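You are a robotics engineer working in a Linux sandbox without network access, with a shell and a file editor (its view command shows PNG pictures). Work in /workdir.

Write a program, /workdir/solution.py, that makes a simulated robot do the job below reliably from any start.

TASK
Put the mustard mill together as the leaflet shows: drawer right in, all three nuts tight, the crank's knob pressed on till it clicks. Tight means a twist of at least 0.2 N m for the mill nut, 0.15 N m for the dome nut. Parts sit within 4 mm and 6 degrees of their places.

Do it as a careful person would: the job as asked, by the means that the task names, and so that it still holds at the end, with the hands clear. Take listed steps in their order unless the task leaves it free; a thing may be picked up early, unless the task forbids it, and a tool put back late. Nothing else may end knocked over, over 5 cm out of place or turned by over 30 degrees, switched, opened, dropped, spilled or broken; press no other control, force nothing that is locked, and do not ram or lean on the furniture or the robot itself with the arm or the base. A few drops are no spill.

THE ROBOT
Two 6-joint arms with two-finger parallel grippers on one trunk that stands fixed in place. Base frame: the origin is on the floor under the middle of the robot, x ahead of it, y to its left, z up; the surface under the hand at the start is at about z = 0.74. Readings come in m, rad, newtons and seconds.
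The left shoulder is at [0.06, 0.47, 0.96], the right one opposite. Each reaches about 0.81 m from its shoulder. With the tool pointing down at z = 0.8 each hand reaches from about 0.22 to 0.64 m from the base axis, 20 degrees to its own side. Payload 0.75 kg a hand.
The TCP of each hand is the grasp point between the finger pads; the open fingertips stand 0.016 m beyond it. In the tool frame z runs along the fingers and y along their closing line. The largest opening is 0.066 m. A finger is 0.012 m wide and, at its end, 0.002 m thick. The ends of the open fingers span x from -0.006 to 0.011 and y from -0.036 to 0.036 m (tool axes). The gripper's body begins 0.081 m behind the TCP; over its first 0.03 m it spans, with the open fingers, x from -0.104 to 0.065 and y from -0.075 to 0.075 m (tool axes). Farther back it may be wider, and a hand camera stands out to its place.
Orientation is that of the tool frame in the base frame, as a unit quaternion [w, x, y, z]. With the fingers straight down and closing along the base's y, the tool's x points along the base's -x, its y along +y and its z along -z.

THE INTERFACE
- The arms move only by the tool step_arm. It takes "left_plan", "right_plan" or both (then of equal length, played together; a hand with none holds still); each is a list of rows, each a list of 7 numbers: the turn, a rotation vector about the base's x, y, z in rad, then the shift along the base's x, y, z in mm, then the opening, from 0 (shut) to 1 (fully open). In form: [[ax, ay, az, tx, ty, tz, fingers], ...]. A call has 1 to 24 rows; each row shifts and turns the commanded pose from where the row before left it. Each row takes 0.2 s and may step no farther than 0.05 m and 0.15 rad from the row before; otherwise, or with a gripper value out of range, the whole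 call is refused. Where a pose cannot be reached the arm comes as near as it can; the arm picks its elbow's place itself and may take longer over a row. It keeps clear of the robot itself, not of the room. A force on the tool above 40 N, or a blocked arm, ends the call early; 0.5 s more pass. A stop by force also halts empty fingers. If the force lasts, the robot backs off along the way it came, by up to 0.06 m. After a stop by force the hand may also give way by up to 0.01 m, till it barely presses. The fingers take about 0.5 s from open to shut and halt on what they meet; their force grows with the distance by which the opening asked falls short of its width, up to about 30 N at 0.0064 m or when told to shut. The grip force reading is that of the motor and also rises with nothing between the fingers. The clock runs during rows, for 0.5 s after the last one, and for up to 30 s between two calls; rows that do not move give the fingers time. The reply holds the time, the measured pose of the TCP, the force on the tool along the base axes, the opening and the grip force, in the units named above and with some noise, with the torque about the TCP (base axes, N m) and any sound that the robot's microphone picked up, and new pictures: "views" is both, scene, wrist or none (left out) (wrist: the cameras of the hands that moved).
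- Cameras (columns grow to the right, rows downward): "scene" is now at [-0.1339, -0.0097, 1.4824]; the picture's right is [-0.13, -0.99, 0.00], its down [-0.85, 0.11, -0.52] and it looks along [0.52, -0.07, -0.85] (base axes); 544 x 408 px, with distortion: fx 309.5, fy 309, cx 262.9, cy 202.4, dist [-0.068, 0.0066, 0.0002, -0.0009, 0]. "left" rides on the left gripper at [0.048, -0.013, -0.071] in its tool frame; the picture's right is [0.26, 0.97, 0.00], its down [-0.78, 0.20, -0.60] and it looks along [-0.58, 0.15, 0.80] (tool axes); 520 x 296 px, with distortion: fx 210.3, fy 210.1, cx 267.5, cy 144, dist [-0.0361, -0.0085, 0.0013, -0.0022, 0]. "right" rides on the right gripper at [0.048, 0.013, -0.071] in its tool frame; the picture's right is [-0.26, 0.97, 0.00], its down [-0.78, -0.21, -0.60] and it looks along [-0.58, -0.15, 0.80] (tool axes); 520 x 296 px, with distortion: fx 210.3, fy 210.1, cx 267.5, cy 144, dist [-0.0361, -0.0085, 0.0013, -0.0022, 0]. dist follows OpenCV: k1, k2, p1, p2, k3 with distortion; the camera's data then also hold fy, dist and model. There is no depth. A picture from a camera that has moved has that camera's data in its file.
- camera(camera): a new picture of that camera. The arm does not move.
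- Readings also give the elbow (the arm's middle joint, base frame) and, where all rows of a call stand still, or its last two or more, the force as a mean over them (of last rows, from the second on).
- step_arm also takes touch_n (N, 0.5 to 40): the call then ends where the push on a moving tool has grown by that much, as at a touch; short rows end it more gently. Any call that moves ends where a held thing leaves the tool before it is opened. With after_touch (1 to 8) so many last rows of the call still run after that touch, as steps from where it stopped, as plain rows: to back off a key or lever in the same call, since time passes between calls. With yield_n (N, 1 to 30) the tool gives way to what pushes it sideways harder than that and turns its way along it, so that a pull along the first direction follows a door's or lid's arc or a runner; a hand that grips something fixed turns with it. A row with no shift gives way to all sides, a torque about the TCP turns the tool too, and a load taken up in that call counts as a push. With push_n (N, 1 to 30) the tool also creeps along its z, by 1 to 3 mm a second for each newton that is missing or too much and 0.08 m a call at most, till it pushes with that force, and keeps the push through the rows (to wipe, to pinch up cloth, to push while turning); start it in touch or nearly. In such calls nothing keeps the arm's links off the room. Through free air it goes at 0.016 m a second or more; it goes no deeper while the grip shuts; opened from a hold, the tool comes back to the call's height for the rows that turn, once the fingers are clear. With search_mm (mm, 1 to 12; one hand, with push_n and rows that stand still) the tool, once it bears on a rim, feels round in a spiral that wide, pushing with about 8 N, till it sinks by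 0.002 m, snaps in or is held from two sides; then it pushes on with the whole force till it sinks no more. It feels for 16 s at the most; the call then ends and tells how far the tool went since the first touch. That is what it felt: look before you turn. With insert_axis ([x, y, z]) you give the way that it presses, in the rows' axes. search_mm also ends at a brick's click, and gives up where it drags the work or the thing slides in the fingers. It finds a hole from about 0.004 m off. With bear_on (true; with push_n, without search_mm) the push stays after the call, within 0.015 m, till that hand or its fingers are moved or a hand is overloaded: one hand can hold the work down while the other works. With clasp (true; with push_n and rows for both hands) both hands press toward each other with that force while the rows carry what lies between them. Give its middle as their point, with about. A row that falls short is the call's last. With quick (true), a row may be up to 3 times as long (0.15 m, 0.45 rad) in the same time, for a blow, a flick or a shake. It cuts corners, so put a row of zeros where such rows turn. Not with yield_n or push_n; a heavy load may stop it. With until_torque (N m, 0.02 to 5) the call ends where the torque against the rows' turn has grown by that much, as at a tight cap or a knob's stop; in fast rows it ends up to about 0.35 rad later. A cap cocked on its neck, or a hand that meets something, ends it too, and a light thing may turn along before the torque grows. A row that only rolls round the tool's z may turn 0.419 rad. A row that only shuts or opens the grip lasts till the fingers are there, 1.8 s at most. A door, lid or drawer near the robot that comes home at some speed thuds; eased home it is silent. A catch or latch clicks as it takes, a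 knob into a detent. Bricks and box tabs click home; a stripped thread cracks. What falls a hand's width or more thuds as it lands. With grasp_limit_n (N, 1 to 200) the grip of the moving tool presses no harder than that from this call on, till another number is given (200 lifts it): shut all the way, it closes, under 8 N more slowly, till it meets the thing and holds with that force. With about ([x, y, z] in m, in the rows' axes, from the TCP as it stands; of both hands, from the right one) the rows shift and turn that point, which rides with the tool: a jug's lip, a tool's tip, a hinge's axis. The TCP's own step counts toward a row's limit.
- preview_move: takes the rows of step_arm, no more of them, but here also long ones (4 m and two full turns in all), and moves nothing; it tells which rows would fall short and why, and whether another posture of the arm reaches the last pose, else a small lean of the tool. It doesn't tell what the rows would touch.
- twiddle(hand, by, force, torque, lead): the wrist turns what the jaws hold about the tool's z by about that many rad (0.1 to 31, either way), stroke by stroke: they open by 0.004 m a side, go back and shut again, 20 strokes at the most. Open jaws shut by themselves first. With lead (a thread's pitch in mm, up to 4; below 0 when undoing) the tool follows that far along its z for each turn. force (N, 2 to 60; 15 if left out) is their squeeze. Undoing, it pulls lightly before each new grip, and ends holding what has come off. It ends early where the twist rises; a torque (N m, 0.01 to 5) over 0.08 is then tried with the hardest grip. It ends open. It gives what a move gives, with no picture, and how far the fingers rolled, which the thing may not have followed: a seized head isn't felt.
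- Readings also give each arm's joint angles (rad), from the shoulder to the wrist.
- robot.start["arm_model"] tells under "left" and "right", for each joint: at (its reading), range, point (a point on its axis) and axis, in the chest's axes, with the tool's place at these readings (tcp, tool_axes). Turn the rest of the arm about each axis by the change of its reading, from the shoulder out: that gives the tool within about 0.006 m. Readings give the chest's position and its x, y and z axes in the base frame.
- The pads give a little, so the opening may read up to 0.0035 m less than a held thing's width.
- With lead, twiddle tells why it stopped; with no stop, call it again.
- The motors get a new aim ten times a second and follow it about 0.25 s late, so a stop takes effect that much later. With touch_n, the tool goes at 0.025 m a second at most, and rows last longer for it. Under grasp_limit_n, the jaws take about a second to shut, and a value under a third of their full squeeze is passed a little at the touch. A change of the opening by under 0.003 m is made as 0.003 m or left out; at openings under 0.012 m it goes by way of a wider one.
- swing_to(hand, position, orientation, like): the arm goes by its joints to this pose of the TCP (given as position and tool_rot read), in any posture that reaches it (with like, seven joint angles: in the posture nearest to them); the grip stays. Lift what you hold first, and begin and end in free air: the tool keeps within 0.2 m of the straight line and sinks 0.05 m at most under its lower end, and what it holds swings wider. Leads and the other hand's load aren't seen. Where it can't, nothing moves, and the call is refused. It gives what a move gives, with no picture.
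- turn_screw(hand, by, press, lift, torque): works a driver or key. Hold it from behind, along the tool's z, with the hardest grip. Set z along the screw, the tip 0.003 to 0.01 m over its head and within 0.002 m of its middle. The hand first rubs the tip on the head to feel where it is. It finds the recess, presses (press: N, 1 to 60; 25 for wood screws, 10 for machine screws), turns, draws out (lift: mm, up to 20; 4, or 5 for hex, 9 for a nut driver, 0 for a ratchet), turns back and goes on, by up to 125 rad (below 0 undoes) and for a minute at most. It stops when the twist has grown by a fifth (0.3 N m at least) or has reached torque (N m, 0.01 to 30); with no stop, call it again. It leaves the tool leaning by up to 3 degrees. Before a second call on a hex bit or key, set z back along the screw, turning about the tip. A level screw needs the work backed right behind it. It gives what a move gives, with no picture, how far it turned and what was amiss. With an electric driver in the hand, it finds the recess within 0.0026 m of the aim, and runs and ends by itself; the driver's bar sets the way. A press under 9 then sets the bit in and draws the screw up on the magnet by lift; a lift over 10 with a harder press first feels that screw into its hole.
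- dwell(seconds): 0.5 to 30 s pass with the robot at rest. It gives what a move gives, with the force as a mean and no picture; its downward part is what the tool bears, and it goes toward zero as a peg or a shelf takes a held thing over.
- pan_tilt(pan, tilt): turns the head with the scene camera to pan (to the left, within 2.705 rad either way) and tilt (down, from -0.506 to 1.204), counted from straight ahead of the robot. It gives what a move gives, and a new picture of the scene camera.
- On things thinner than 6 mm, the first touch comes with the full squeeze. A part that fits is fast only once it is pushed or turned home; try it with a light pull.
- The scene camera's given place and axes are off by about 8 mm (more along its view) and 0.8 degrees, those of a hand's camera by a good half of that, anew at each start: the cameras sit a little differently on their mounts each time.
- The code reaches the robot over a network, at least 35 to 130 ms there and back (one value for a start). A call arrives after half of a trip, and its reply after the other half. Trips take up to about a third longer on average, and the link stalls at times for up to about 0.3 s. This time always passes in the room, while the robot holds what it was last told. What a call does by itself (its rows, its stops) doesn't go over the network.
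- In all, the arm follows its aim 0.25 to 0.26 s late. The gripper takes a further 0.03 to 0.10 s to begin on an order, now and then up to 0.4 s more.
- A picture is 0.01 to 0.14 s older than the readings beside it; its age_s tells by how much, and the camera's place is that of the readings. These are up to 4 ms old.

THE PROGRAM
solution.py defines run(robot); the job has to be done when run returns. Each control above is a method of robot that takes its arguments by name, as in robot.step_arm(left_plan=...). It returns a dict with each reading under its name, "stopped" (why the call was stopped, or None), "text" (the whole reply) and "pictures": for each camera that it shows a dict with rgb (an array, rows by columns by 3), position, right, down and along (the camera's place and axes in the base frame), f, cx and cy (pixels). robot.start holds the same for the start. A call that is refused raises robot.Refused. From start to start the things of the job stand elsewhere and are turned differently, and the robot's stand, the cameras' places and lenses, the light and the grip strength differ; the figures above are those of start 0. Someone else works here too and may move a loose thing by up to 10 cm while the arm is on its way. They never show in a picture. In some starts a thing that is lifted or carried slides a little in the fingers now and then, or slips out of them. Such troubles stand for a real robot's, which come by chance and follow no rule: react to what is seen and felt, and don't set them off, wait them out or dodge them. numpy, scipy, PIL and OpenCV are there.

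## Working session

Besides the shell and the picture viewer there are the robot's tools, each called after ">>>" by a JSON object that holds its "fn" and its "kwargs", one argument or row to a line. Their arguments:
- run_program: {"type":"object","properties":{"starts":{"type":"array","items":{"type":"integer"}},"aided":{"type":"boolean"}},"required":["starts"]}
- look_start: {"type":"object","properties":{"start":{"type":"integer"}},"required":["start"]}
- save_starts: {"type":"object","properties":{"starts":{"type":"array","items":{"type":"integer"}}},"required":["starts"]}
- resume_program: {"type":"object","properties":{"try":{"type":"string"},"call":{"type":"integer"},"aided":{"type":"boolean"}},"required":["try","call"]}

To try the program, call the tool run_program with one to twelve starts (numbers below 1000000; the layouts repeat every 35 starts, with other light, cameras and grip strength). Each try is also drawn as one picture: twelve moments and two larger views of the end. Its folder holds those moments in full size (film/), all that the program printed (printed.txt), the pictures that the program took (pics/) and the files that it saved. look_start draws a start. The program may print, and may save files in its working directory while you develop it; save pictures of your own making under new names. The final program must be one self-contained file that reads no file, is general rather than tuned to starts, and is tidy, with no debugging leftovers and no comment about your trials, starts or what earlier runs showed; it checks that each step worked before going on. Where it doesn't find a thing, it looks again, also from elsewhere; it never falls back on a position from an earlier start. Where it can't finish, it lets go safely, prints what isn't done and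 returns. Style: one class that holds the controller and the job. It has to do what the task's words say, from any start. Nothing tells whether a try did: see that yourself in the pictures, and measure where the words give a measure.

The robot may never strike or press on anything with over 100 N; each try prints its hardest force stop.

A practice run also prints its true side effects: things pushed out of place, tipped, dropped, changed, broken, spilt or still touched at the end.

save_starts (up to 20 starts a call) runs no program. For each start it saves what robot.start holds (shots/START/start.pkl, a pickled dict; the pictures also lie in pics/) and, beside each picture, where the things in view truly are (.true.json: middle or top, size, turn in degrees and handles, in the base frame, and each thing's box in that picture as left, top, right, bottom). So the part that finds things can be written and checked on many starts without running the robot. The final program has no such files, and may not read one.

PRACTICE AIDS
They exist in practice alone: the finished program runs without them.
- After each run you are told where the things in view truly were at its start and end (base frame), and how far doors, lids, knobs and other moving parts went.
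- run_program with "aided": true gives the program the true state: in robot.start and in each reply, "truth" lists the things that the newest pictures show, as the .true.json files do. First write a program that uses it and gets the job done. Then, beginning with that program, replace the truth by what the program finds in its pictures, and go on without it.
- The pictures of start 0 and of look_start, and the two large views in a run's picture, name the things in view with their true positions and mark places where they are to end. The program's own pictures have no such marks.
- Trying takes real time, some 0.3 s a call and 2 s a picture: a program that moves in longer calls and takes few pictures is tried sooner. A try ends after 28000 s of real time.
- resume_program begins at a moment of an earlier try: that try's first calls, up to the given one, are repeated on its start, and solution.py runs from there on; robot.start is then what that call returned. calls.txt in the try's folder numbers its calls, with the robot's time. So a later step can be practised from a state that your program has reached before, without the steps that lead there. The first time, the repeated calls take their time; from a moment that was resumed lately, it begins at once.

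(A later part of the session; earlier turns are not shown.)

```bash
cd /workdir && ls -la && ls runs shots | head -80 && cat src/a_geom.py
```

```text
total 112
drwxr-xr-x  7 agent agent  4096 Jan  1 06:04 .
drwxr-xr-x 22 root  root   4096 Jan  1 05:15 ..
-rw-r--r--  1 agent agent  5534 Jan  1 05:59 dev.py
-rw-r--r--  1 agent agent   625 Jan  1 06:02 e1.py
-rw-r--r--  1 agent agent   782 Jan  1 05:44 kin.py
-rw-r--r--  1 agent agent  3503 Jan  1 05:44 lib0.py
-rw-r--r--  1 agent agent  1117 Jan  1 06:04 m_body.py
-rw-r--r--  1 agent agent    46 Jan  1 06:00 mk.sh
-rw-r--r--  1 agent agent  1239 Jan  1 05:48 mont.py
drwxr-xr-x  2 agent agent  4096 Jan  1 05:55 pics
drwxr-xr-x 11 agent agent  4096 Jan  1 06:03 runs
drwxr-xr-x 40 agent agent  4096 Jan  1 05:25 shots
-rw-r--r--  1 agent agent 25358 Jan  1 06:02 solution.py
drwxr-xr-x  2 agent agent  4096 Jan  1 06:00 src
drwxr-xr-x  3 agent agent  4096 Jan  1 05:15 start0
-rw-r--r--  1 agent agent   746 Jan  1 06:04 t1.py
-rw-r--r--  1 agent agent  1852 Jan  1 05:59 t_body.py
-rw-r--r--  1 agent agent   857 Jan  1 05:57 t_fing.py
-rw-r--r--  1 agent agent   598 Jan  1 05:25 tab.py
-rw-r--r--  1 agent agent  2960 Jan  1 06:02 x_base.py
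-rw-r--r--  1 agent agent   867 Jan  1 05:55 zoom.py
runs:
002_start1
004_start0
005_start0
006_start0
007_start0
008_start0
009_start1
009_start4
010_start1

shots:
0
1
10
11
12
13
14
15
16
17
18
19
2
20
21
22
23
24
25
26
27
28
29
3
30
31
32
33
34
35
36
37
4
5
6
7
8
9
"""Puts the mustard mill together.

Lengths are in mm, angles in degrees unless a name says otherwise, poses are 4x4 matrices.
The hand cameras are located by fitting edge models of the mill and its parts to their pictures,
so that each part is steered onto its seat by what the camera sees, not by the joint readings.
"""
import itertools
from collections import namedtuple

import cv2
import numpy as np
from scipy import ndimage
from scipy.optimize import least_squares
from scipy.spatial import ConvexHull
from scipy.spatial.transform import Rotation

# ---------------------------------------------------------------- poses

X, Y, Z = np.eye(3)


def unit(v):
    v = np.asarray(v, float)
    return v / np.maximum(np.linalg.norm(v, axis=-1, keepdims=True), 1e-12)


def turn(axis, degrees):
    return cv2.Rodrigues(unit(axis) * np.radians(degrees))[0]


def turn_of(vector):
    return cv2.Rodrigues(np.array(vector, float))[0]


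def vector_of(rotation):
    """Rotation vector in rad."""
    return Rotation.from_matrix(rotation).as_rotvec()


def turn_between(a, b):
    """The shortest rotation that takes direction a to direction b."""
    a, b = unit(a), unit(b)
    cross = np.cross(a, b)
    if np.linalg.norm(cross) < 1e-9:
        return np.eye(3) if a @ b > 0 else turn(np.cross(a, X if abs(a[0]) < 0.9 else Y), 180)
    return turn_of(unit(cross) * np.arctan2(np.linalg.norm(cross), a @ b))


def angle_between(a, b):
    return np.degrees(np.arccos(np.clip(unit(a) @ unit(b), -1, 1)))


def pose(place=(0, 0, 0), rotation=None):
    m = np.eye(4)
    m[:3, 3] = place
    if rotation is not None:
        m[:3, :3] = rotation
    return m


def inverse(m):
    return pose(-m[:3, :3].T @ m[:3, 3], m[:3, :3].T)


def apply(m, points):
    return np.asarray(points, float) @ m[:3, :3].T + m[:3, 3]


def turned_about(point, rotation):
    return pose(np.asarray(point) - rotation @ point, rotation)


def heading(v):
    return np.degrees(np.arctan2(v[1], v[0]))


def level(degrees):
    return np.array([np.cos(np.radians(degrees)), np.sin(np.radians(degrees)), 0.0])


def wrap(degrees, period=360.0):
    return (degrees + period / 2) % period - period / 2


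# ---------------------------------------------------------------- shapes

# points and tangents sample the edges; flanks are turned surfaces, whose outline depends on the view;
# blocks (convex) and lathes are the solids that hide things.
Shape = namedtuple('Shape', 'points tangents weights flanks blocks lathes')
SPACING = 2.0


def edges(points, tangents, weight):
    return Shape(points, tangents, np.full(len(points), float(weight)), [], [], [])


def join(*shapes):
    return Shape(*(np.concatenate([s[i] for s in shapes]) for i in range(3)),
                 *(sum((s[i] for s in shapes), []) for i in range(3, 6)))


def moved(shape, m):
    flanks = [(m @ frame, *rest) for frame, *rest in shape.flanks]
    back = inverse(m)
    blocks = [(planes @ back, colour, [(apply(m, c), m[:3, :3] @ a, r) for c, a, r in bores])
              for planes, colour, bores in shape.blocks]
    lathes = [(m @ frame, *rest) for frame, *rest in shape.lathes]
    return Shape(apply(m, shape.points), shape.tangents @ m[:3, :3].T, shape.weights, flanks, blocks, lathes)


def line(a, b, weight=1.0, spacing=SPACING):
    a, b = np.array(a, float), np.array(b, float)
    n = max(1, int(np.linalg.norm(b - a) / spacing + 0.013))
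    share = (np.arange(n)[:, None] + 1.0) / (n + 1)
    return edges(a + share * (b - a), np.tile(unit(b - a), (n, 1)), weight)


def outline(corners, z, weight=1.0, spacing=SPACING):
    return join(*(line((*a, z), (*b, z), weight, spacing) for a, b in zip(corners, np.roll(corners, -1, 0))))


def circle(radius, z, at=(0, 0), weight=1.0):
    n = max(14, int(2 * np.pi * radius / SPACING + 0.013))
    a = (np.arange(n) + 0.5) * 2 * np.pi / n
    ring = np.stack([np.cos(a), np.sin(a), 0 * a], 1)
    return edges(ring * radius + (*at, z), np.cross(Z, ring), weight)


def block(corners, colour, bores=()):
    """The convex solid around the corners, less the bores (x, y, radius) along z; it has no edges."""
    planes = np.unique(np.round(ConvexHull(corners).equations, 6), axis=0)
    holes = [(np.array([x, y, 0.0]), Z, r) for x, y, r in bores]
    return Shape(np.zeros((0, 3)), np.zeros((0, 3)), np.zeros(0), [], [(planes, colour, holes)], [])


def prism(corners, z0, z1, colour, weight=1.0, spacing=SPACING, bores=()):
    solid = block([(*c, z) for c in corners for z in (z0, z1)], colour, bores)
    if not weight:
        return solid
    uprights = [line((*c, z0), (*c, z1), weight, spacing) for c in corners]
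    return join(solid, outline(corners, z0, weight, spacing), outline(corners, z1, weight, spacing), *uprights)


def rectangle(x0, x1, y0, y1):
    return [(x0, y0), (x1, y0), (x1, y1), (x0, y1)]


def box(x0, x1, y0, y1, z0, z1, colour, weight=1.0, spacing=SPACING, bores=()):
    return prism(rectangle(x0, x1, y0, y1), z0, z1, colour, weight, spacing, bores)


def lathe(profile, colour, at=(0, 0), flank=1.0):
    """A turned solid about z; the profile's points are (radius, z, weight of the circle there)."""
    frame = pose((*at, 0))
    cuts = np.array([(*a[:2], *b[:2]) for a, b in zip(profile, profile[1:])], float)
    flanks = [(frame, *cut, flank) for cut in cuts if cut[3] - cut[1] > 1.2 and min(cut[0], cut[2]) > 0 and flank]
    circles = [circle(r, z, at, weight) for r, z, weight in profile if r > 0 and weight]
    return join(Shape(np.zeros((0, 3)), np.zeros((0, 3)), np.zeros(0), flanks, [], [(frame, cuts, colour)]), *circles)


def edges_seen_from(shape, eye):
    """All edge samples of a shape, with the outlines that its turned surfaces have for this eye."""
    points, tangents, weights = [shape.points], [shape.tangents], [shape.weights]
    for frame, r0, z0, r1, z1, weight in shape.flanks:
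        ex, ey, ez = (eye - frame[:3, 3]) @ frame[:3, :3]
        cosine = (r0 + (r1 - r0) * (ez - z0) / (z1 - z0)) / max(np.hypot(ex, ey), 1e-6)
        if abs(cosine) > 0.97:
            continue
        n = max(1, int(np.hypot(r1 - r0, z1 - z0) / SPACING + 0.013))
        share = (np.arange(n)[:, None] + 0.5) / n
        for side in (-1, 1):
            a = np.arctan2(ey, ex) + side * np.arccos(cosine)
            low, high = apply(frame, [(r * np.cos(a), r * np.sin(a), z) for r, z in ((r0, z0), (r1, z1))])
            points.append(low + share * (high - low))
            tangents.append(np.tile(unit(high - low), (n, 1)))
            weights.append(np.full(n, weight))
    return np.concatenate(points), np.concatenate(tangents), np.concatenate(weights)


def cast(shape, eye, rays):
    """Depth, in ray lengths, and colour of what each ray from the eye meets first."""
    depth, colours = np.full(len(rays), np.inf), np.full(len(rays), -1)
    with np.errstate(divide='ignore', invalid='ignore'):
        for planes, colour, bores in shape.blocks:
            slope = rays @ planes[:, :3].T
            t = -(planes[:, :3] @ eye + planes[:, 3]) / slope
            near = np.where(slope < 0, t, -np.inf).max(1)
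            far = np.where(slope >= 0, t, np.inf).min(1)
            for centre, axis, radius in bores:
                e, d = np.cross(eye - centre, axis), np.cross(rays, axis)
                a, b, c = (d * d).sum(1), d @ e, e @ e - radius ** 2
                inside = a * near ** 2 + 2 * b * near + c < 0
                near = np.where(inside, (np.sqrt(b * b - a * c) - b) / a, near)
            hit = (near < far) & (near > 0) & (near < depth)
            depth[hit], colours[hit] = near[hit], colour
        for frame, cuts, colour in shape.lathes:
            e, d = (eye - frame[:3, 3]) @ frame[:3, :3], rays @ frame[:3, :3]
            middle = Z * (cuts[:, 1].min() + cuts[:, 3].max()) / 2
            size = np.hypot(cuts[:, [0, 2]], cuts[:, [1, 3]] - middle[2]).max() + 0.1
            close = np.flatnonzero((e - middle) @ (e - middle) - (d @ (e - middle)) ** 2 / (d * d).sum(1) < size ** 2)
            if not len(close):
                continue
            dx, dy, dz = d[close].T[:, :, None]
            r0, z0, r1, z1 = cuts.T
            flat = np.abs(z1 - z0) < 1e-6
            k = (r1 - r0) / np.where(flat, 1, z1 - z0)
            r = r0 + k * (e[2] - z0)
            a = dx * dx + dy * dy - (k * dz) ** 2
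            b = e[0] * dx + e[1] * dy - r * k * dz
            root = np.sqrt(b * b - a * (e[0] ** 2 + e[1] ** 2 - r * r))
            t = (z0 - e[2]) / dz
            out = np.hypot(e[0] + t * dx, e[1] + t * dy)
            best = np.where(flat & ((out - r0) * (out - r1) <= 0) & (t > 0), t, np.inf)
            for t in ((-b - root) / a, (-b + root) / a):
                z = e[2] + t * dz
                best = np.minimum(best, np.where(~flat & ((z - z0) * (z - z1) <= 0) & (t > 0), t, np.inf))
            best = best.min(1)
            hit = best < depth[close]
            depth[close[hit]], colours[close[hit]] = best[hit], colour
    return depth, colours


# ---------------------------------------------------------------- pictures

# lens is (fx, fy, cx, cy, k1, k2, p1, p2); given is the camera's pose as the robot reckons it
Picture = namedtuple('Picture', 'rgb tone lens given')


def picture_of(data):
    rgb = np.asarray(data['rgb'], np.float32)
    lens = (data['f'], data.get('fy', data['f']), data['cx'], data['cy'], *np.asarray(data.get('dist', np.zeros(4)))[:4])
    axes = Rotation.from_matrix(np.array([data['right'], data['down'], data['along']]).T).as_matrix()
    tone = cv2.GaussianBlur(np.log(rgb + 40.0), (0, 0), 0.6)
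    return Picture(rgb, tone, lens, pose(np.asarray(data['position']) * 1000, axes))


def project(lens, points):
    """Pixels of points given in the camera's frame; far outside the picture for those out of view."""
    fx, fy, cx, cy, k1, k2, p1, p2 = lens
    z = np.maximum(points[..., 2], 1e-3)
    x, y = points[..., 0] / z, points[..., 1] / z
    rr = np.minimum(x * x + y * y, 2.9)
    bend = 1 + k1 * rr + k2 * rr * rr
    return np.stack([cx + fx * (x * bend + 2 * p1 * x * y + p2 * (rr + 2 * x * x)),
                     cy + fy * (y * bend + 2 * p2 * x * y + p1 * (rr + 2 * y * y))], -1)


def rays_of(lens, pixels):
    """Rays of unit depth, in the camera's frame."""
    pixels = np.asarray(pixels, float)
    rays = np.concatenate([(pixels - lens[2:4]) / lens[:2], np.ones(pixels.shape[:-1] + (1,))], -1)
    for _ in range(12):
        rays[..., :2] += (pixels - project(lens, rays)) / lens[:2]
    return rays


def sample(image, pixels):
    flat = pixels.reshape(-1, 2).astype(np.float32)
    grid = np.resize(flat, (-(-len(flat) // 512), 512, 2))
    values = cv2.remap(image, grid, None, cv2.INTER_LINEAR, borderMode=cv2.BORDER_REPLICATE)
    return values.reshape((-1,) + image.shape[2:])[:len(flat)].reshape(pixels.shape[:-1] + image.shape[2:])


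def in_frame(picture, pixels, margin=2):
    rows, columns = picture.rgb.shape[:2]
    return ((pixels >= margin) & (pixels <= (columns - 1 - margin, rows - 1 - margin))).all(-1)
```

```bash
cd /workdir && cat src/b_fit.py src/d_arm.py x_base.py mk.sh
```

```text
# ---------------------------------------------------------------- fitting shapes to pictures

WHITE, TABLE, WALNUT, BEECH, IRON, BLACK, GREY, BRASS, RED, STEEL, FINGER = range(11)
COLOURS = np.array([(195, 193, 186), (112, 68, 46), (135, 84, 48), (160, 122, 75), (50, 50, 51), (36, 36, 38),
                    (68, 68, 68), (148, 108, 22), (135, 38, 34), (130, 130, 130), (26, 25, 23)], float)
TONES = np.log(COLOURS + 40)

# view: the shape's pose in the camera's frame; doubt: its covariance; match: the share of edges that were found
Fit = namedtuple('Fit', 'view doubt match count')
Samples = namedtuple('Samples', 'points pixels normals weights contrast')


def doubt_of(frame, turns, shifts):
    """Covariance of a small motion (rad, mm), from spreads about and along the axes of a frame."""
    axes, carry = frame[:3, :3], np.zeros((6, 6))
    carry[:3, :3] = carry[3:, 3:] = axes
    carry[3:, :3] = np.cross(frame[:3, 3], axes.T).T
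    carry = carry * np.concatenate([np.radians(turns) * np.ones(3), shifts * np.ones(3)])
    return carry @ carry.T


def motion_of(m):
    return np.concatenate([vector_of(m[:3, :3]), m[:3, 3]])


def visible_edges(picture, shape, around):
    """The edges of a shape that nothing hides, with the change of colour to expect across each."""
    points, tangents, weights = edges_seen_from(shape, np.zeros(3))
    pixels = project(picture.lens, points)
    keep = in_frame(picture, pixels, 4) & (points[:, 2] > 15)
    points, tangents, weights, pixels = points[keep], tangents[keep], weights[keep], pixels[keep]
    step = project(picture.lens, points + 0.05 * tangents) - pixels
    length = np.linalg.norm(step, axis=1) * SPACING / 0.05
    normals = unit(step[:, ::-1] * (1, -1))
    world = join(shape, *around)
    rays = rays_of(picture.lens, np.concatenate([pixels - 0.7 * normals, pixels + 0.7 * normals]))
    depth, colour = (a.reshape(2, -1) for a in cast(world, np.zeros(3), rays))
    keep = (depth.max(0) > points[:, 2] * 0.988 - 0.5) & (colour != FINGER).all(0)
    keep &= (depth.min(0) < points[:, 2] * 1.04 + 4)
    plain = (colour[0] == colour[1]) | (colour < 0).any(0) | (colour == STEEL).any(0)
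    contrast = np.where(plain[:, None], 0.0, TONES[colour[1]] - TONES[colour[0]])
    weights = weights * np.clip(length / 3, 0.05, 1.3)
    return Samples(points[keep], pixels[keep], normals[keep], weights[keep], contrast[keep])


def edge_strength(change, contrast):
    """How well changes of tone per pixel (samples x ... x 3) answer the contrast expected, from 0 to 1."""
    shape = (len(contrast),) + (1,) * (change.ndim - 2)
    size = np.linalg.norm(contrast, axis=1).reshape(shape)
    along = (change * unit(contrast).reshape(shape + (3,))).sum(-1)
    full = np.sqrt((change * change).sum(-1))
    strength = np.where(size > 0.45, np.maximum(along, 0.2 * full), full)
    return strength, strength / (strength + 0.05 + 0.05 * size)


def edge_candidates(picture, samples, reach):
    """For each sample the offsets along its normal of the four strongest edges, and their worth."""
    offsets = np.arange(-reach - 1, reach + 1.01, 0.5)
    tangents = samples.normals[:, ::-1] * (1, -1)
    grid = samples.pixels[:, None] + offsets[:, None] * samples.normals[:, None]
    tones = sum(sample(picture.tone, grid + k * tangents[:, None]) for k in (-1.2, 0, 1.2)) / 3
    strength, worth = edge_strength(tones[:, 2:] - tones[:, :-2], samples.contrast)
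    before, middle, after = strength[:, :-2], strength[:, 1:-1], strength[:, 2:]
    worth = np.where((middle > before) & (middle >= after) & (middle > 0.02), worth[:, 1:-1], 0)
    places = offsets[2:-2] + 0.25 * (before - after) / np.minimum(before - 2 * middle + after, -1e-6)
    best = np.argsort(-worth, 1)[:, :4]
    return np.take_along_axis(places, best, 1), np.take_along_axis(worth, best, 1)


def pixel_motion(lens, points):
    """How the points' pixels move with a small motion of the shape: points x 2 x 6."""
    moves = [np.cross(axis, points) for axis in np.eye(3)] + [np.tile(axis, (len(points), 1)) for axis in np.eye(3)]
    pixels = project(lens, points)
    return np.stack([(project(lens, points + 1e-4 * m) - pixels) / 1e-4 for m in moves], -1)


def best_shifts(picture, samples, doubt, count):
    """Searches the picture for the edges as a whole, and gives the likeliest motions that take them there."""
    moves = np.average(pixel_motion(picture.lens, samples.points), 0, samples.weights)
    spread = moves @ doubt @ moves.T + 0.5 * np.eye(2)
    reach = int(min(3 * np.sqrt(np.linalg.eigvalsh(spread)[1]), 45))
    if reach < 4:
        return [np.zeros(6)]
    pick = np.unique(np.searchsorted(np.cumsum(samples.weights), np.linspace(0, samples.weights.sum(), 162)[1:-1]))
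    pad = reach + 1
    slopes = [np.pad(cv2.Sobel(cv2.GaussianBlur(picture.tone, (0, 0), 0.8), -1, *d, scale=1 / 8), ((pad, pad), (pad, pad), (0, 0)))
              for d in ((1, 0), (0, 1))]
    score = 0
    for i in pick:
        u, v = np.round(samples.pixels[i]).astype(int) + 1
        change = sum(n * s[v:v + 2 * reach + 1, u:u + 2 * reach + 1] for n, s in zip(samples.normals[i], slopes))
        score = score + edge_strength(change[None], samples.contrast[i:i + 1])[1][0] / len(pick)
    shifts = np.stack(np.meshgrid(*[np.arange(-reach, reach + 1.0)] * 2), -1)
    score = score - 0.006 * (shifts @ np.linalg.inv(spread) * shifts).sum(-1)
    peaks = score == ndimage.maximum_filter(score, 5)
    order = np.argsort(-score[peaks])[:count]
    order = order[score[peaks][order] > score.max() - 0.12]
    return [doubt @ moves.T @ np.linalg.solve(spread, shift) for shift in shifts[peaks][order]]


def settle(picture, shape, expected, doubt, view, around, rounds=((7, 3.0), (4, 1.6), (3, 0.9), (2, 0.6))):
    """Draws the shape's edges onto those in the picture, weighing that against where it was expected."""
    prior = np.linalg.inv(doubt + doubt_of(expected, 1e-3, 1e-3))
    for reach, scatter in rounds:
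        samples = visible_edges(picture, moved(shape, view), around)
        if len(samples.points) < 8:
            return Fit(expected, doubt, 0.0, 0)
        places, worth = edge_candidates(picture, samples, reach)
        slopes = (pixel_motion(picture.lens, samples.points) * samples.normals[:, :, None]).sum(1)
        so_far, motion = motion_of(view @ inverse(expected)), np.zeros(6)
        for _ in range(4):
            misses = places - (slopes @ motion)[:, None]
            belief = worth ** 2 * np.exp(-0.5 * (misses / scatter) ** 2)
            belief /= belief.sum(1, keepdims=True) + 0.04
            trust = samples.weights * belief.sum(1) / (1.5 * scatter) ** 2
            wanted = (belief * places).sum(1) / np.maximum(belief.sum(1), 1e-9)
            knowledge = slopes.T @ (slopes * trust[:, None]) + prior
            motion = np.linalg.solve(knowledge, slopes.T @ (trust * wanted) - prior @ so_far)
        middle = samples.points.mean(0)
        view = pose(motion[3:] + np.cross(motion[:3], middle)) @ turned_about(middle, turn_of(motion[:3])) @ view
    found = (np.minimum(2 * worth, 1) * np.exp(-0.5 * (misses / 0.8) ** 2)).max(1)
    return Fit(view, np.linalg.inv(knowledge), np.average(found, weights=samples.weights), samples.weights.sum())


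def surprise(view, expected, doubt):
    """The squared distance of a view from the one expected, in standard deviations."""
    at_part = inverse(pose(expected[:3, 3]))
    carry = np.eye(6)
    carry[3:, :3] = np.cross(at_part[:3, 3], np.eye(3)).T
    motion = np.concatenate([vector_of(view[:3, :3] @ expected[:3, :3].T), view[:3, 3] - expected[:3, 3]])
    return motion @ np.linalg.solve(carry @ (doubt + doubt_of(expected, 0.05, 0.05)) @ carry.T, motion)


def fit(picture, shape, expected, doubt, around=(), tries=3):
    """Finds a shape near the view expected; around are shapes, in the camera's frame, that hide or back it."""
    samples = visible_edges(picture, moved(shape, expected), around)
    if len(samples.points) < 8:
        return Fit(expected, doubt, 0.0, 0)
    middle, fits = samples.points.mean(0), []
    for motion in best_shifts(picture, samples, doubt, tries):
        start = pose(motion[3:] + np.cross(motion[:3], middle)) @ turned_about(middle, turn_of(motion[:3])) @ expected
        fits.append(settle(picture, shape, expected, doubt, start, around))
    return max(fits, key=lambda f: f.match * min(1, 1.5 * f.count / samples.weights.sum()) ** 0.5
               - 0.003 * surprise(f.view, expected, doubt))


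# ---------------------------------------------------------------- the arms

SHOULDERS = {'left': np.array([60.0, 470.0, 960.0]), 'right': np.array([60.0, -470.0, 960.0])}
SENSE = {'left': np.array([-1.0, 1, 1, -1, 1, -1]), 'right': np.ones(6)}
UPPER_ARM, FOREARM, HAND = np.array([59.6, 0.0, 300.0]), 300.0, 199.7
LINKS = (np.zeros(3), np.zeros(3), UPPER_ARM, Z * FOREARM, np.zeros(3), np.zeros(3))
JOINT_AXES = (Z, Y, Y, Z, Y, Z)
LIMITS = np.array([(-3.054, 3.054), (-1.815, 1.221), (0.035, 3.106), (-3.054, 3.054), (-1.832, 2.199), (-3.054, 3.054)])
DOWN = np.diag([-1.0, 1.0, -1.0])


def joint_frames(hand, joints):
    """The frames of the six joints and of the tool. Joint angles are in rad, in the right arm's sense."""
    frames = [pose(SHOULDERS[hand])]
    for link, axis, angle in zip(LINKS, JOINT_AXES, joints):
        frames.append(frames[-1] @ pose(link, turn_of(axis * angle)))
    return frames[1:] + [frames[-1] @ pose(Z * HAND)]


def tool_at(hand, joints):
    return joint_frames(hand, joints)[-1]


def joints_for(hand, tool, near=None):
    """Joint angles for a tool pose, or None beyond reach; the wrist is bent downward unless near tells otherwise."""
    wrist = tool[:3, 3] - HAND * tool[:3, 2] - SHOULDERS[hand]
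    upper, crook = np.linalg.norm(UPPER_ARM), np.arctan2(UPPER_ARM[0], UPPER_ARM[2])
    cosine = (wrist @ wrist - upper ** 2 - FOREARM ** 2) / (2 * upper * FOREARM)
    if abs(cosine) > 0.9995:
        return None
    bend, waist = np.arccos(cosine), np.arctan2(wrist[1], wrist[0])
    lift = (np.arctan2(np.hypot(wrist[0], wrist[1]), wrist[2]) - crook
            - np.arctan2(FOREARM * np.sin(bend), upper + FOREARM * np.cos(bend)))
    w = (turn_of(Z * waist) @ turn_of(Y * (lift + bend + crook))).T @ tool[:3, :3]
    options = [np.array([waist, lift, bend + crook, np.arctan2(s * w[1, 2], s * w[0, 2]),
                         s * np.arccos(np.clip(w[2, 2], -1, 1)), np.arctan2(s * w[2, 1], -s * w[2, 0])]) for s in (1, -1)]
    return options[0] if near is None else min(options, key=lambda q: np.abs(q - near).sum())


def aimed(azimuth, lean, roll=0.0):
    """Tool axes with the fingers leaning from straight down toward the azimuth; unrolled, the camera trails."""
    return turn(Z, azimuth) @ turn(Y, -lean) @ DOWN @ turn(Z, roll)

import pickle, time
np.set_printoptions(precision=2, suppress=True, linewidth=200)
class Rig:
    def __init__(s, robot):
        s.r = robot; s.last = dict(robot.start); s.log = [('start', {}, robot.start)]
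        s.grip = {'left': 1.0, 'right': 1.0}
        s.aim = {h: s.tool(h) for h in SHOULDERS}
    def tool(s, h):
        q = s.last[h + '_tool_rot']
        return pose(np.array(s.last[h + '_position']) * 1000, Rotation.from_quat([*q[1:], q[0]]).as_matrix())
    def q(s, h): return np.delete(s.last[h + '_joint angles'], 2) * SENSE[h]
    def call(s, name, **k):
        r = getattr(s.r, name)(**k)
        s.last.update(r)
        s.log.append((name, k, r))
        return r
    def play(s, h, tools, still=0, **k):
        rows = []
        for t in tools:
            a = s.aim[h]
            rows.append([*vector_of(t[:3, :3] @ a[:3, :3].T), *(t[:3, 3] - a[:3, 3]), s.grip[h]]); s.aim[h] = t
        rows += [[0] * 6 + [s.grip[h]]] * still
        rows = [list(map(float, r)) for r in rows]
        while rows:
            kk = dict(k)
            if len(rows) > 24: kk.pop('views', None)
            r = s.call('step_arm', **{h + '_plan': rows[:24]}, **kk); rows = rows[24:]
            bad = [key for key in r if 'reach' in key]
            if r['stopped'] or bad:
                print('STOP', r['stopped'], [r[b] for b in bad]); s.aim[h] = s.tool(h); break
        s.log[-1][2]['aim_' + h] = s.aim[h]
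        return r
    def swing(s, h, tool, step=35, **k):
        q0 = joints_for(h, s.aim[h], s.q(h)); q1 = joints_for(h, tool)
        if q1 is None or (q1 < LIMITS[:, 0] + .03).any() or (q1 > LIMITS[:, 1] - .03).any(): print('UNREACHABLE', tool[:3, 3]); return None
        n = 1
        while True:
            ts = [tool_at(h, q0 + (q1 - q0) * i / n) for i in range(n + 1)]
            if all(np.linalg.norm(a[:3, 3] - b[:3, 3]) < step and np.linalg.norm(vector_of(a[:3, :3] @ b[:3, :3].T)) < 0.14 for a, b in zip(ts, ts[1:])): break
            n += 1
        return s.play(h, ts[1:], **k)
    def line(s, h, tool, step=20, astep=0.1, **k):
        a = s.aim[h]; rv = vector_of(tool[:3, :3] @ a[:3, :3].T); d = tool[:3, 3] - a[:3, 3]
        n = int(max(1, np.ceil(np.linalg.norm(d) / step), np.ceil(np.linalg.norm(rv) / astep)))
        return s.play(h, [pose(a[:3, 3] + d * i / n, turn_of(rv * i / n) @ a[:3, :3]) for i in range(1, n + 1)], **k)
    def fingers(s, h, g, n=4, **k):
        s.grip[h] = g
        return s.play(h, [], still=n, **k)
    def snap(s, h): return s.call('camera', camera=h)
    def truth(s, name): return [o for o in s.last['truth'] if o['name'] == name]
    def save(s): pickle.dump(s.log, open('log.pkl', 'wb'))
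    def sync(s, h):
        t = s.tool(h); q = Rotation.from_matrix(t[:3, :3]).as_quat()
        r = s.call('swing_to', hand=h, position=list(map(float, t[:3, 3] / 1000)), orientation=list(map(float, [q[3], *q[:3]])), like=s.last[h + '_joint angles'])
        s.aim[h] = t
        return r
cat src/[a-d]_*.py x_base.py $1 > solution.py
```

```bash
cd /workdir && cat dev.py m_body.py t_body.py mont.py zoom.py tab.py; cat e1.py
```

```text
import glob,json,pickle,os,sys,time
for _f in sorted(glob.glob('/workdir/src/[a-d]_*.py')): exec(compile(open(_f).read(),_f,'exec'))
np.set_printoptions(precision=2, suppress=True, linewidth=200)
def load(f):
    d=json.load(open(f[:-4]+'.json')); d['rgb']=cv2.imread(f)[:,:,::-1].copy()
    return picture_of(d)
def pic(run,n,h): return load(glob.glob(f'/workdir/runs/{run}*/pics/{n:03d}_{h}.png')[0])
def draw(p,px,s=3,cols=None,crop=None,gamma=0.75,flip=False,extra=None,label=None):
    im=(255*(p.rgb[:,:,::-1]/255)**gamma).astype(np.uint8)
    H,W=im.shape[:2]
    x0,y0,x1,y1=crop if crop is not None else (0,0,W,H)
    M=np.array([[s,0,(-x0+.5)*s-.5],[0,s,(-y0+.5)*s-.5]],float)
    im=cv2.warpAffine(im,M,(int((x1-x0)*s),int((y1-y0)*s)),flags=cv2.INTER_CUBIC)
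    def dots(px,cols,c0):
        for i,q in enumerate(px):
            u=(M@[*q,1])*16
            if abs(u).max()<1e6: cv2.circle(im,(int(u[0]),int(u[1])),int(16*max(.8,s/5)),c0 if cols is None else tuple(map(int,cols[i])),-1,cv2.LINE_AA,4)
    dots(px,cols,(0,255,0))
    if extra is not None: dots(extra,None,(255,0,255))
    if flip: im=cv2.rotate(im,cv2.ROTATE_180)
    if label: cv2.putText(im,label,(4,16),0,0.5,(0,255,255),1,cv2.LINE_AA)
    return im
def sheet(ims,cols,out='/workdir/pics/m.png'):
    H=max(i.shape[0] for i in ims);W=max(i.shape[1] for i in ims)
    ims=[cv2.copyMakeBorder(i,0,H-i.shape[0],0,W-i.shape[1],0) for i in ims]
    while len(ims)%cols: ims.append(np.zeros_like(ims[0]))
    cv2.imwrite(out,np.vstack([np.hstack(ims[i:i+cols]) for i in range(0,len(ims),cols)]))
def readings(run):
    """picture file -> (readings at that time)"""
    d=glob.glob(f'/workdir/runs/{run}*')[0]
    L=pickle.load(open(d+'/log.pkl','rb')); last={}; out=[]
    for name,k,r in L:
        last={**last,**r}
        for cam,data in (r.get('pictures') or {}).items(): out.append((cam,picture_of(data),last))
    return out
def tool_of(r,h):
    q=r[h+'_tool_rot']; return pose(np.array(r[h+'_position'])*1000,Rotation.from_quat([*q[1:],q[0]]).as_matrix())
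def overlay(p,shape,view,around=(),**k):
    s=visible_edges(p,moved(shape,view),around)
    if len(s.points)==0: return draw(p,[],**k)
    pl,w=edge_candidates(p,s,2)
    f=(np.minimum(2*w,1)*np.exp(-.5*(pl/.8)**2)).max(1)
    if k.get('crop')=='auto':
        c=(s.pixels.min(0)+s.pixels.max(0))/2; r=k.pop('half',None) or (s.pixels.max(0)-s.pixels.min(0)).max()/2+10
        size=k.pop('size',400); k['s']=size/(2*r); k['crop']=(c[0]-r,c[1]-r,c[0]+r,c[1]+r)
    return draw(p,s.pixels,cols=[(0,255*min(1,2*a),255*min(1,2-2*a)) for a in f],**k)
from scipy.spatial import cKDTree
def bundle(build, dims, free, items, rounds=((5,2.),(3,1.),(2,.7),(2,.5),(2,.5)), sig=3.0, verbose=True):
    """items: dicts(picture, view, expected, doubt, around). Refines dims[free] and the views."""
    dims=dict(dims); d0=np.array([dims[k] for k in free],float); nd=len(free)
    for reach,sc in rounds:
        base=build(dims); pert=[build({**dims,k:dims[k]+1e-4}) for k in free]
        data=[]
        for it in items:
            p=it['picture']; sh=moved(base,it['view']); s=visible_edges(p,sh,it.get('around',()))
            if len(s.points)<8: data.append(None); continue
            P0=edges_seen_from(sh,np.zeros(3))[0]; idx=cKDTree(P0).query(s.points)[1]
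            Jd=np.zeros((len(idx),nd))
            for j,q in enumerate(pert):
                P1=edges_seen_from(moved(q,it['view']),np.zeros(3))[0]
                if len(P1)==len(P0): Jd[:,j]=((project(p.lens,P1[idx])-s.pixels)*s.normals).sum(1)/1e-4
            Jp=(pixel_motion(p.lens,s.points)*s.normals[:,:,None]).sum(1)
            pl,w=edge_candidates(p,s,reach)
            prior=np.linalg.inv(it['doubt']+doubt_of(it['expected'],1e-3,1e-3))
            data.append([s,Jd,Jp,pl,w,prior,motion_of(it['view']@inverse(it['expected'])),np.zeros(6)])
        dd=np.zeros(nd); cur=np.array([dims[k] for k in free],float)
        for _ in range(6):
            A=np.eye(nd)/sig**2; b=-(cur-d0)/sig**2; keep=[]; ms=[]
            for D in data:
                if D is None: keep.append(None); continue
                s,Jd,Jp,pl,w,prior,sf,mo=D
                mi=pl-(Jd@dd+Jp@mo)[:,None]; be=w**2*np.exp(-.5*(mi/sc)**2); be/=be.sum(1,keepdims=True)+.04
                tr=s.weights*be.sum(1)/(1.5*sc)**2; wa=(be*pl).sum(1)/np.maximum(be.sum(1),1e-9)
                Hi=np.linalg.inv(Jp.T@(Jp*tr[:,None])+prior); B=Jp.T@(Jd*tr[:,None]); g=Jp.T@(tr*wa)-prior@sf
                A+=Jd.T@(Jd*tr[:,None])-B.T@Hi@B; b+=Jd.T@(tr*wa)-B.T@Hi@g; keep.append((Hi,B,g))
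                ms.append(np.average((np.minimum(2*w,1)*np.exp(-.5*(mi/.8)**2)).max(1),weights=s.weights))
            dd=np.linalg.solve(A,b)
            for D,K in zip(data,keep):
                if D: D[7]=K[0]@(K[2]-K[1]@dd)
        for k,v in zip(free,dd): dims[k]+=v
        for it,D in zip(items,data):
            if D:
                m=D[7]; c=D[0].points.mean(0)
                it['view']=pose(m[3:]+np.cross(m[:3],c))@turned_about(c,turn_of(m[:3]))@it['view']
    if verbose:
        sd=np.sqrt(np.diag(np.linalg.inv(A)))
        print(' '.join(f'{k}={dims[k]:.2f}({s:.2f})' for k,s in zip(free,sd))); print('match',np.array(ms))
    return dims
def rough_fingers(w,grow=7):
    out=[]
    for sg in (1,-1):
        pts=[(x,sg*(w/2+y),z) for x,y,z in [(-4-grow,-grow,17+grow),(9+grow,-grow,17+grow),(-4-grow,2+grow,17+grow),(9+grow,2+grow,17+grow),(-30,-grow,-55),(32,-grow,-55),(-30,28,-55),(32,28,-55)]]
        out.append(block(pts,FINGER))
    return join(*out)
def build_body(d):
    x0=d['x0']; H=d['H']
    parts=[box(x0,x0+180,-78,78,0,d['base'],IRON,spacing=4),
      box(d['tf'],d['tb'],-d['tw'],d['tw'],d['H0'],H,WALNUT,spacing=3,bores=[(0,0,d['rr'])]),
      circle(d['rr'],H),circle(d['rb'],d['Hr'],weight=.5),circle(d['rh'],d['Hr']),
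      box(-35,35,-35,35,d['H0'],d['Hr'],WALNUT,0)]
    for sg in (1,-1):
        parts.append(prism([(d['wf'],sg*d['wo']),(d['wf'],sg*d['wi']),(d['wf']+d['wc'],sg*d['wj']),(d['wb'],sg*d['wj']),(d['wb'],sg*d['wo'])],d['base'],d['H0'],WALNUT,.5,spacing=3))
        parts.append(lathe([(d['rs'],H,.5),(d['rs'],d['top']-1,0),(d['rs']-1,d['top'],.7),(0,d['top'],0)],STEEL,at=(0,sg*d['sy'])))
    parts.append(moved(outline(rectangle(d['l0'],d['l1'],-d['lw'],d['lw']),0),pose((d['tf']-.3,0,0),turn(Y,-90))))
    cx=x0+90-42
    parts.append(box(cx-155,cx+155,-380,380,-8,0,WHITE,0)); parts.append(outline(rectangle(cx-155,cx+155,-380,380),0,spacing=8))
    return join(*parts)
BD=dict(x0=-118,H=65.5,base=9.5,tf=-50.5,tb=53,tw=70,H0=50.5,rr=28.6,rb=28,Hr=58,rh=4.5,wf=-49,wb=50,wi=31,wj=29,wc=4,wo=68,rs=3.8,sy=54,top=146,l0=52,l1=64,lw=35)
exec(open('dev.py').read())
def build(d):
    x0=d['x0']; H=d['H']
    parts=[box(x0,x0+180,-78,78,0,d['base'],IRON,spacing=4),
      box(d['tf'],d['tb'],-d['tw'],d['tw'],d['H0'],H,WALNUT,spacing=3,bores=[(0,0,d['rr'])]),
      circle(d['rr'],H),circle(d['rr'],d['Hr'],weight=.5),circle(d['rh'],d['Hr']),
      box(-35,35,-35,35,d['H0'],d['Hr'],WALNUT,0)]
    for sg in (1,-1):
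        parts.append(box(d['wf'],d['wb'],*sorted((sg*d['wi'],sg*d['wo'])),d['base'],d['H0'],WALNUT,spacing=3))
        parts.append(lathe([(d['rs'],H,.5),(d['rs'],d['top']-1,0),(d['rs']-1,d['top'],.7),(0,d['top'],0)],STEEL,at=(0,sg*d['sy'])))
    cx=x0+90-42
    parts.append(box(cx-155,cx+155,-380,380,-8,0,WHITE,0)); parts.append(outline(rectangle(cx-155,cx+155,-380,380),0,spacing=8))
    return join(*parts)
dims=dict(x0=-122,H=60,base=10,tf=-50,tb=50,tw=70,H0=46,rr=28,Hr=54,rh=5,wf=-48,wb=48,wi=32,wo=68,rs=4,sy=55,top=146)
items=[]
for run,sel in (('008',lambda i,n:i>=n-6),('005',lambda i,n:i>=n-6 or i in (n-14,))):
    L=[l for l in readings(run) if l[0]=='right']
    for i,(h,p,r) in enumerate(L):
        if not sel(i,len(L)): continue
        W=pose((482-90-dims['x0'],-67,748)); T=inverse(p.given)@tool_of(r,h)
        ex=inverse(p.given)@W; around=[moved(rough_fingers(r[h+'_gripper_width']*1000),T)]
        dbt=doubt_of(T,3.5,6)
        t=time.time(); f=fit(p,build(dims),ex,dbt,around); print(run,i,f.match,f.count,time.time()-t)
        items.append(dict(picture=p,view=f.view,expected=ex,doubt=dbt,around=around,r=r))
free=[k for k in dims if k!='top']
dims=bundle(build,dims,free,items)
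for it in items:
    f=fit(it['picture'],build(dims),it['expected'],it['doubt'],it['around']); it['view']=f.view
dims=bundle(build,dims,free,items)
sheet([overlay(it['picture'],build(dims),it['view'],it['around'],s=1.5,crop=(90,0,430,296)) for it in items[:12]],4)
import cv2,glob,sys,os,numpy as np
def mont(fs,out,cols=3,scale=1.0,crop=None,flip=True):
    ims=[]
    for f in fs:
        im=cv2.imread(f) if isinstance(f,str) else f
        if crop: im=im[crop[1]:crop[3],crop[0]:crop[2]]
        if flip and isinstance(f,str) and 'scene' not in f: im=cv2.rotate(im,cv2.ROTATE_180)
        im=cv2.resize(im,None,fx=scale,fy=scale,interpolation=cv2.INTER_CUBIC)
        if isinstance(f,str): cv2.putText(im,os.path.basename(f)[:-4],(4,16),0,0.55,(0,255,255),2)
        ims.append(im)
    H=max(i.shape[0] for i in ims);W=max(i.shape[1] for i in ims)
    ims=[cv2.copyMakeBorder(i,0,H-i.shape[0],0,W-i.shape[1],0) for i in ims]
    while len(ims)%cols: ims.append(np.zeros_like(ims[0]))
    cv2.imwrite(out,np.vstack([np.hstack(ims[i:i+cols]) for i in range(0,len(ims),cols)]))
if __name__=='__main__':
    run=glob.glob(f'runs/{sys.argv[1]}*')[0]
    fs=sorted(glob.glob(run+'/pics/*.png'))
    a,b=int(sys.argv[2]),int(sys.argv[3])
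    fs=[f for f in fs if a<=int(os.path.basename(f).split('_')[0])<=b]
    if len(sys.argv)>6: fs=[f for f in fs if sys.argv[6] in f]
    print(len(fs))
    mont(fs,'pics/m.png',int(sys.argv[4]) if len(sys.argv)>4 else 3,float(sys.argv[5]) if len(sys.argv)>5 else 1.0)
import cv2,sys,numpy as np
def zoom(f,x0,y0,x1,y1,s=6,gamma=1.0,out=None):
    im=cv2.imread(f) if isinstance(f,str) else f
    im=(255*(im/255.)**gamma).astype(np.uint8)
    z=cv2.resize(im[y0:y1,x0:x1],None,fx=s,fy=s,interpolation=cv2.INTER_CUBIC)
    st=10 if s>=5 else 20
    for x in range((x0//st+1)*st,x1,st):
        u=int((x-x0+.5)*s); cv2.line(z,(u,0),(u,8),(0,255,0),1); cv2.putText(z,str(x),(u-12,20),0,0.38,(0,255,0),1)
        for y in range((y0//st+1)*st,y1,st): cv2.circle(z,(u,int((y-y0+.5)*s)),1,(0,255,0),-1)
    for y in range((y0//st+1)*st,y1,st):
        v=int((y-y0+.5)*s); cv2.line(z,(0,v),(8,v),(0,255,0),1); cv2.putText(z,str(y),(10,v+4),0,0.38,(0,255,0),1)
    if out: cv2.imwrite(out,z)
    return z
if __name__=='__main__':
    zoom(sys.argv[1],*map(int,sys.argv[2:7]),gamma=float(sys.argv[7]) if len(sys.argv)>7 else 1,out='pics/z.png')
import json,collections,os
D=collections.defaultdict(list)
for s in range(38):
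    seen={}
    for c in ['scene','left','right']:
        f=f'shots/{s}/pics/000_{c}.true.json'
        if not os.path.exists(f): continue
        for o in json.load(open(f))['things']:
            seen[(o['name'],tuple(o['centre']))]=o
    for (n,c),o in seen.items(): D[n].append((s,o))
for n,l in D.items():
    print(n, l[0][1]['size'], set(tuple(o['size']) for s,o in l))
    print('   '+' | '.join(f"{s}:{o['centre'][0]:.3f},{o['centre'][1]:.3f},{o['centre'][2]:.3f} y{o['yaw']:.0f} t{o['tilt']}" for s,o in l))
def run(robot):
    x = Rig(robot); h = 'right'
    r = x.sync(h); print(r['text']); x.sync('left')
    x.swing('left', pose((250, 330, 1050), DOWN))
    R = aimed(42, 33)
    x.swing(h, pose((500, -70, 960), R))
    x.line(h, pose((505, -65, 850), R))
    out = []
    p = np.array([505., -65, 850])
    for j, d in enumerate((level(42), level(132), Z)):
        for sg in [1] * 5 + [-1] * 10 + [1] * 5:
            p = p + sg * d * 2
            x.play(h, [pose(p, R)], views='wrist')
            out.append((j, pose(p, R), x.tool(h), x.q(h), x.last[h + '_force']))
    pickle.dump(out, open('out.pkl', 'wb'))
    x.save()
```

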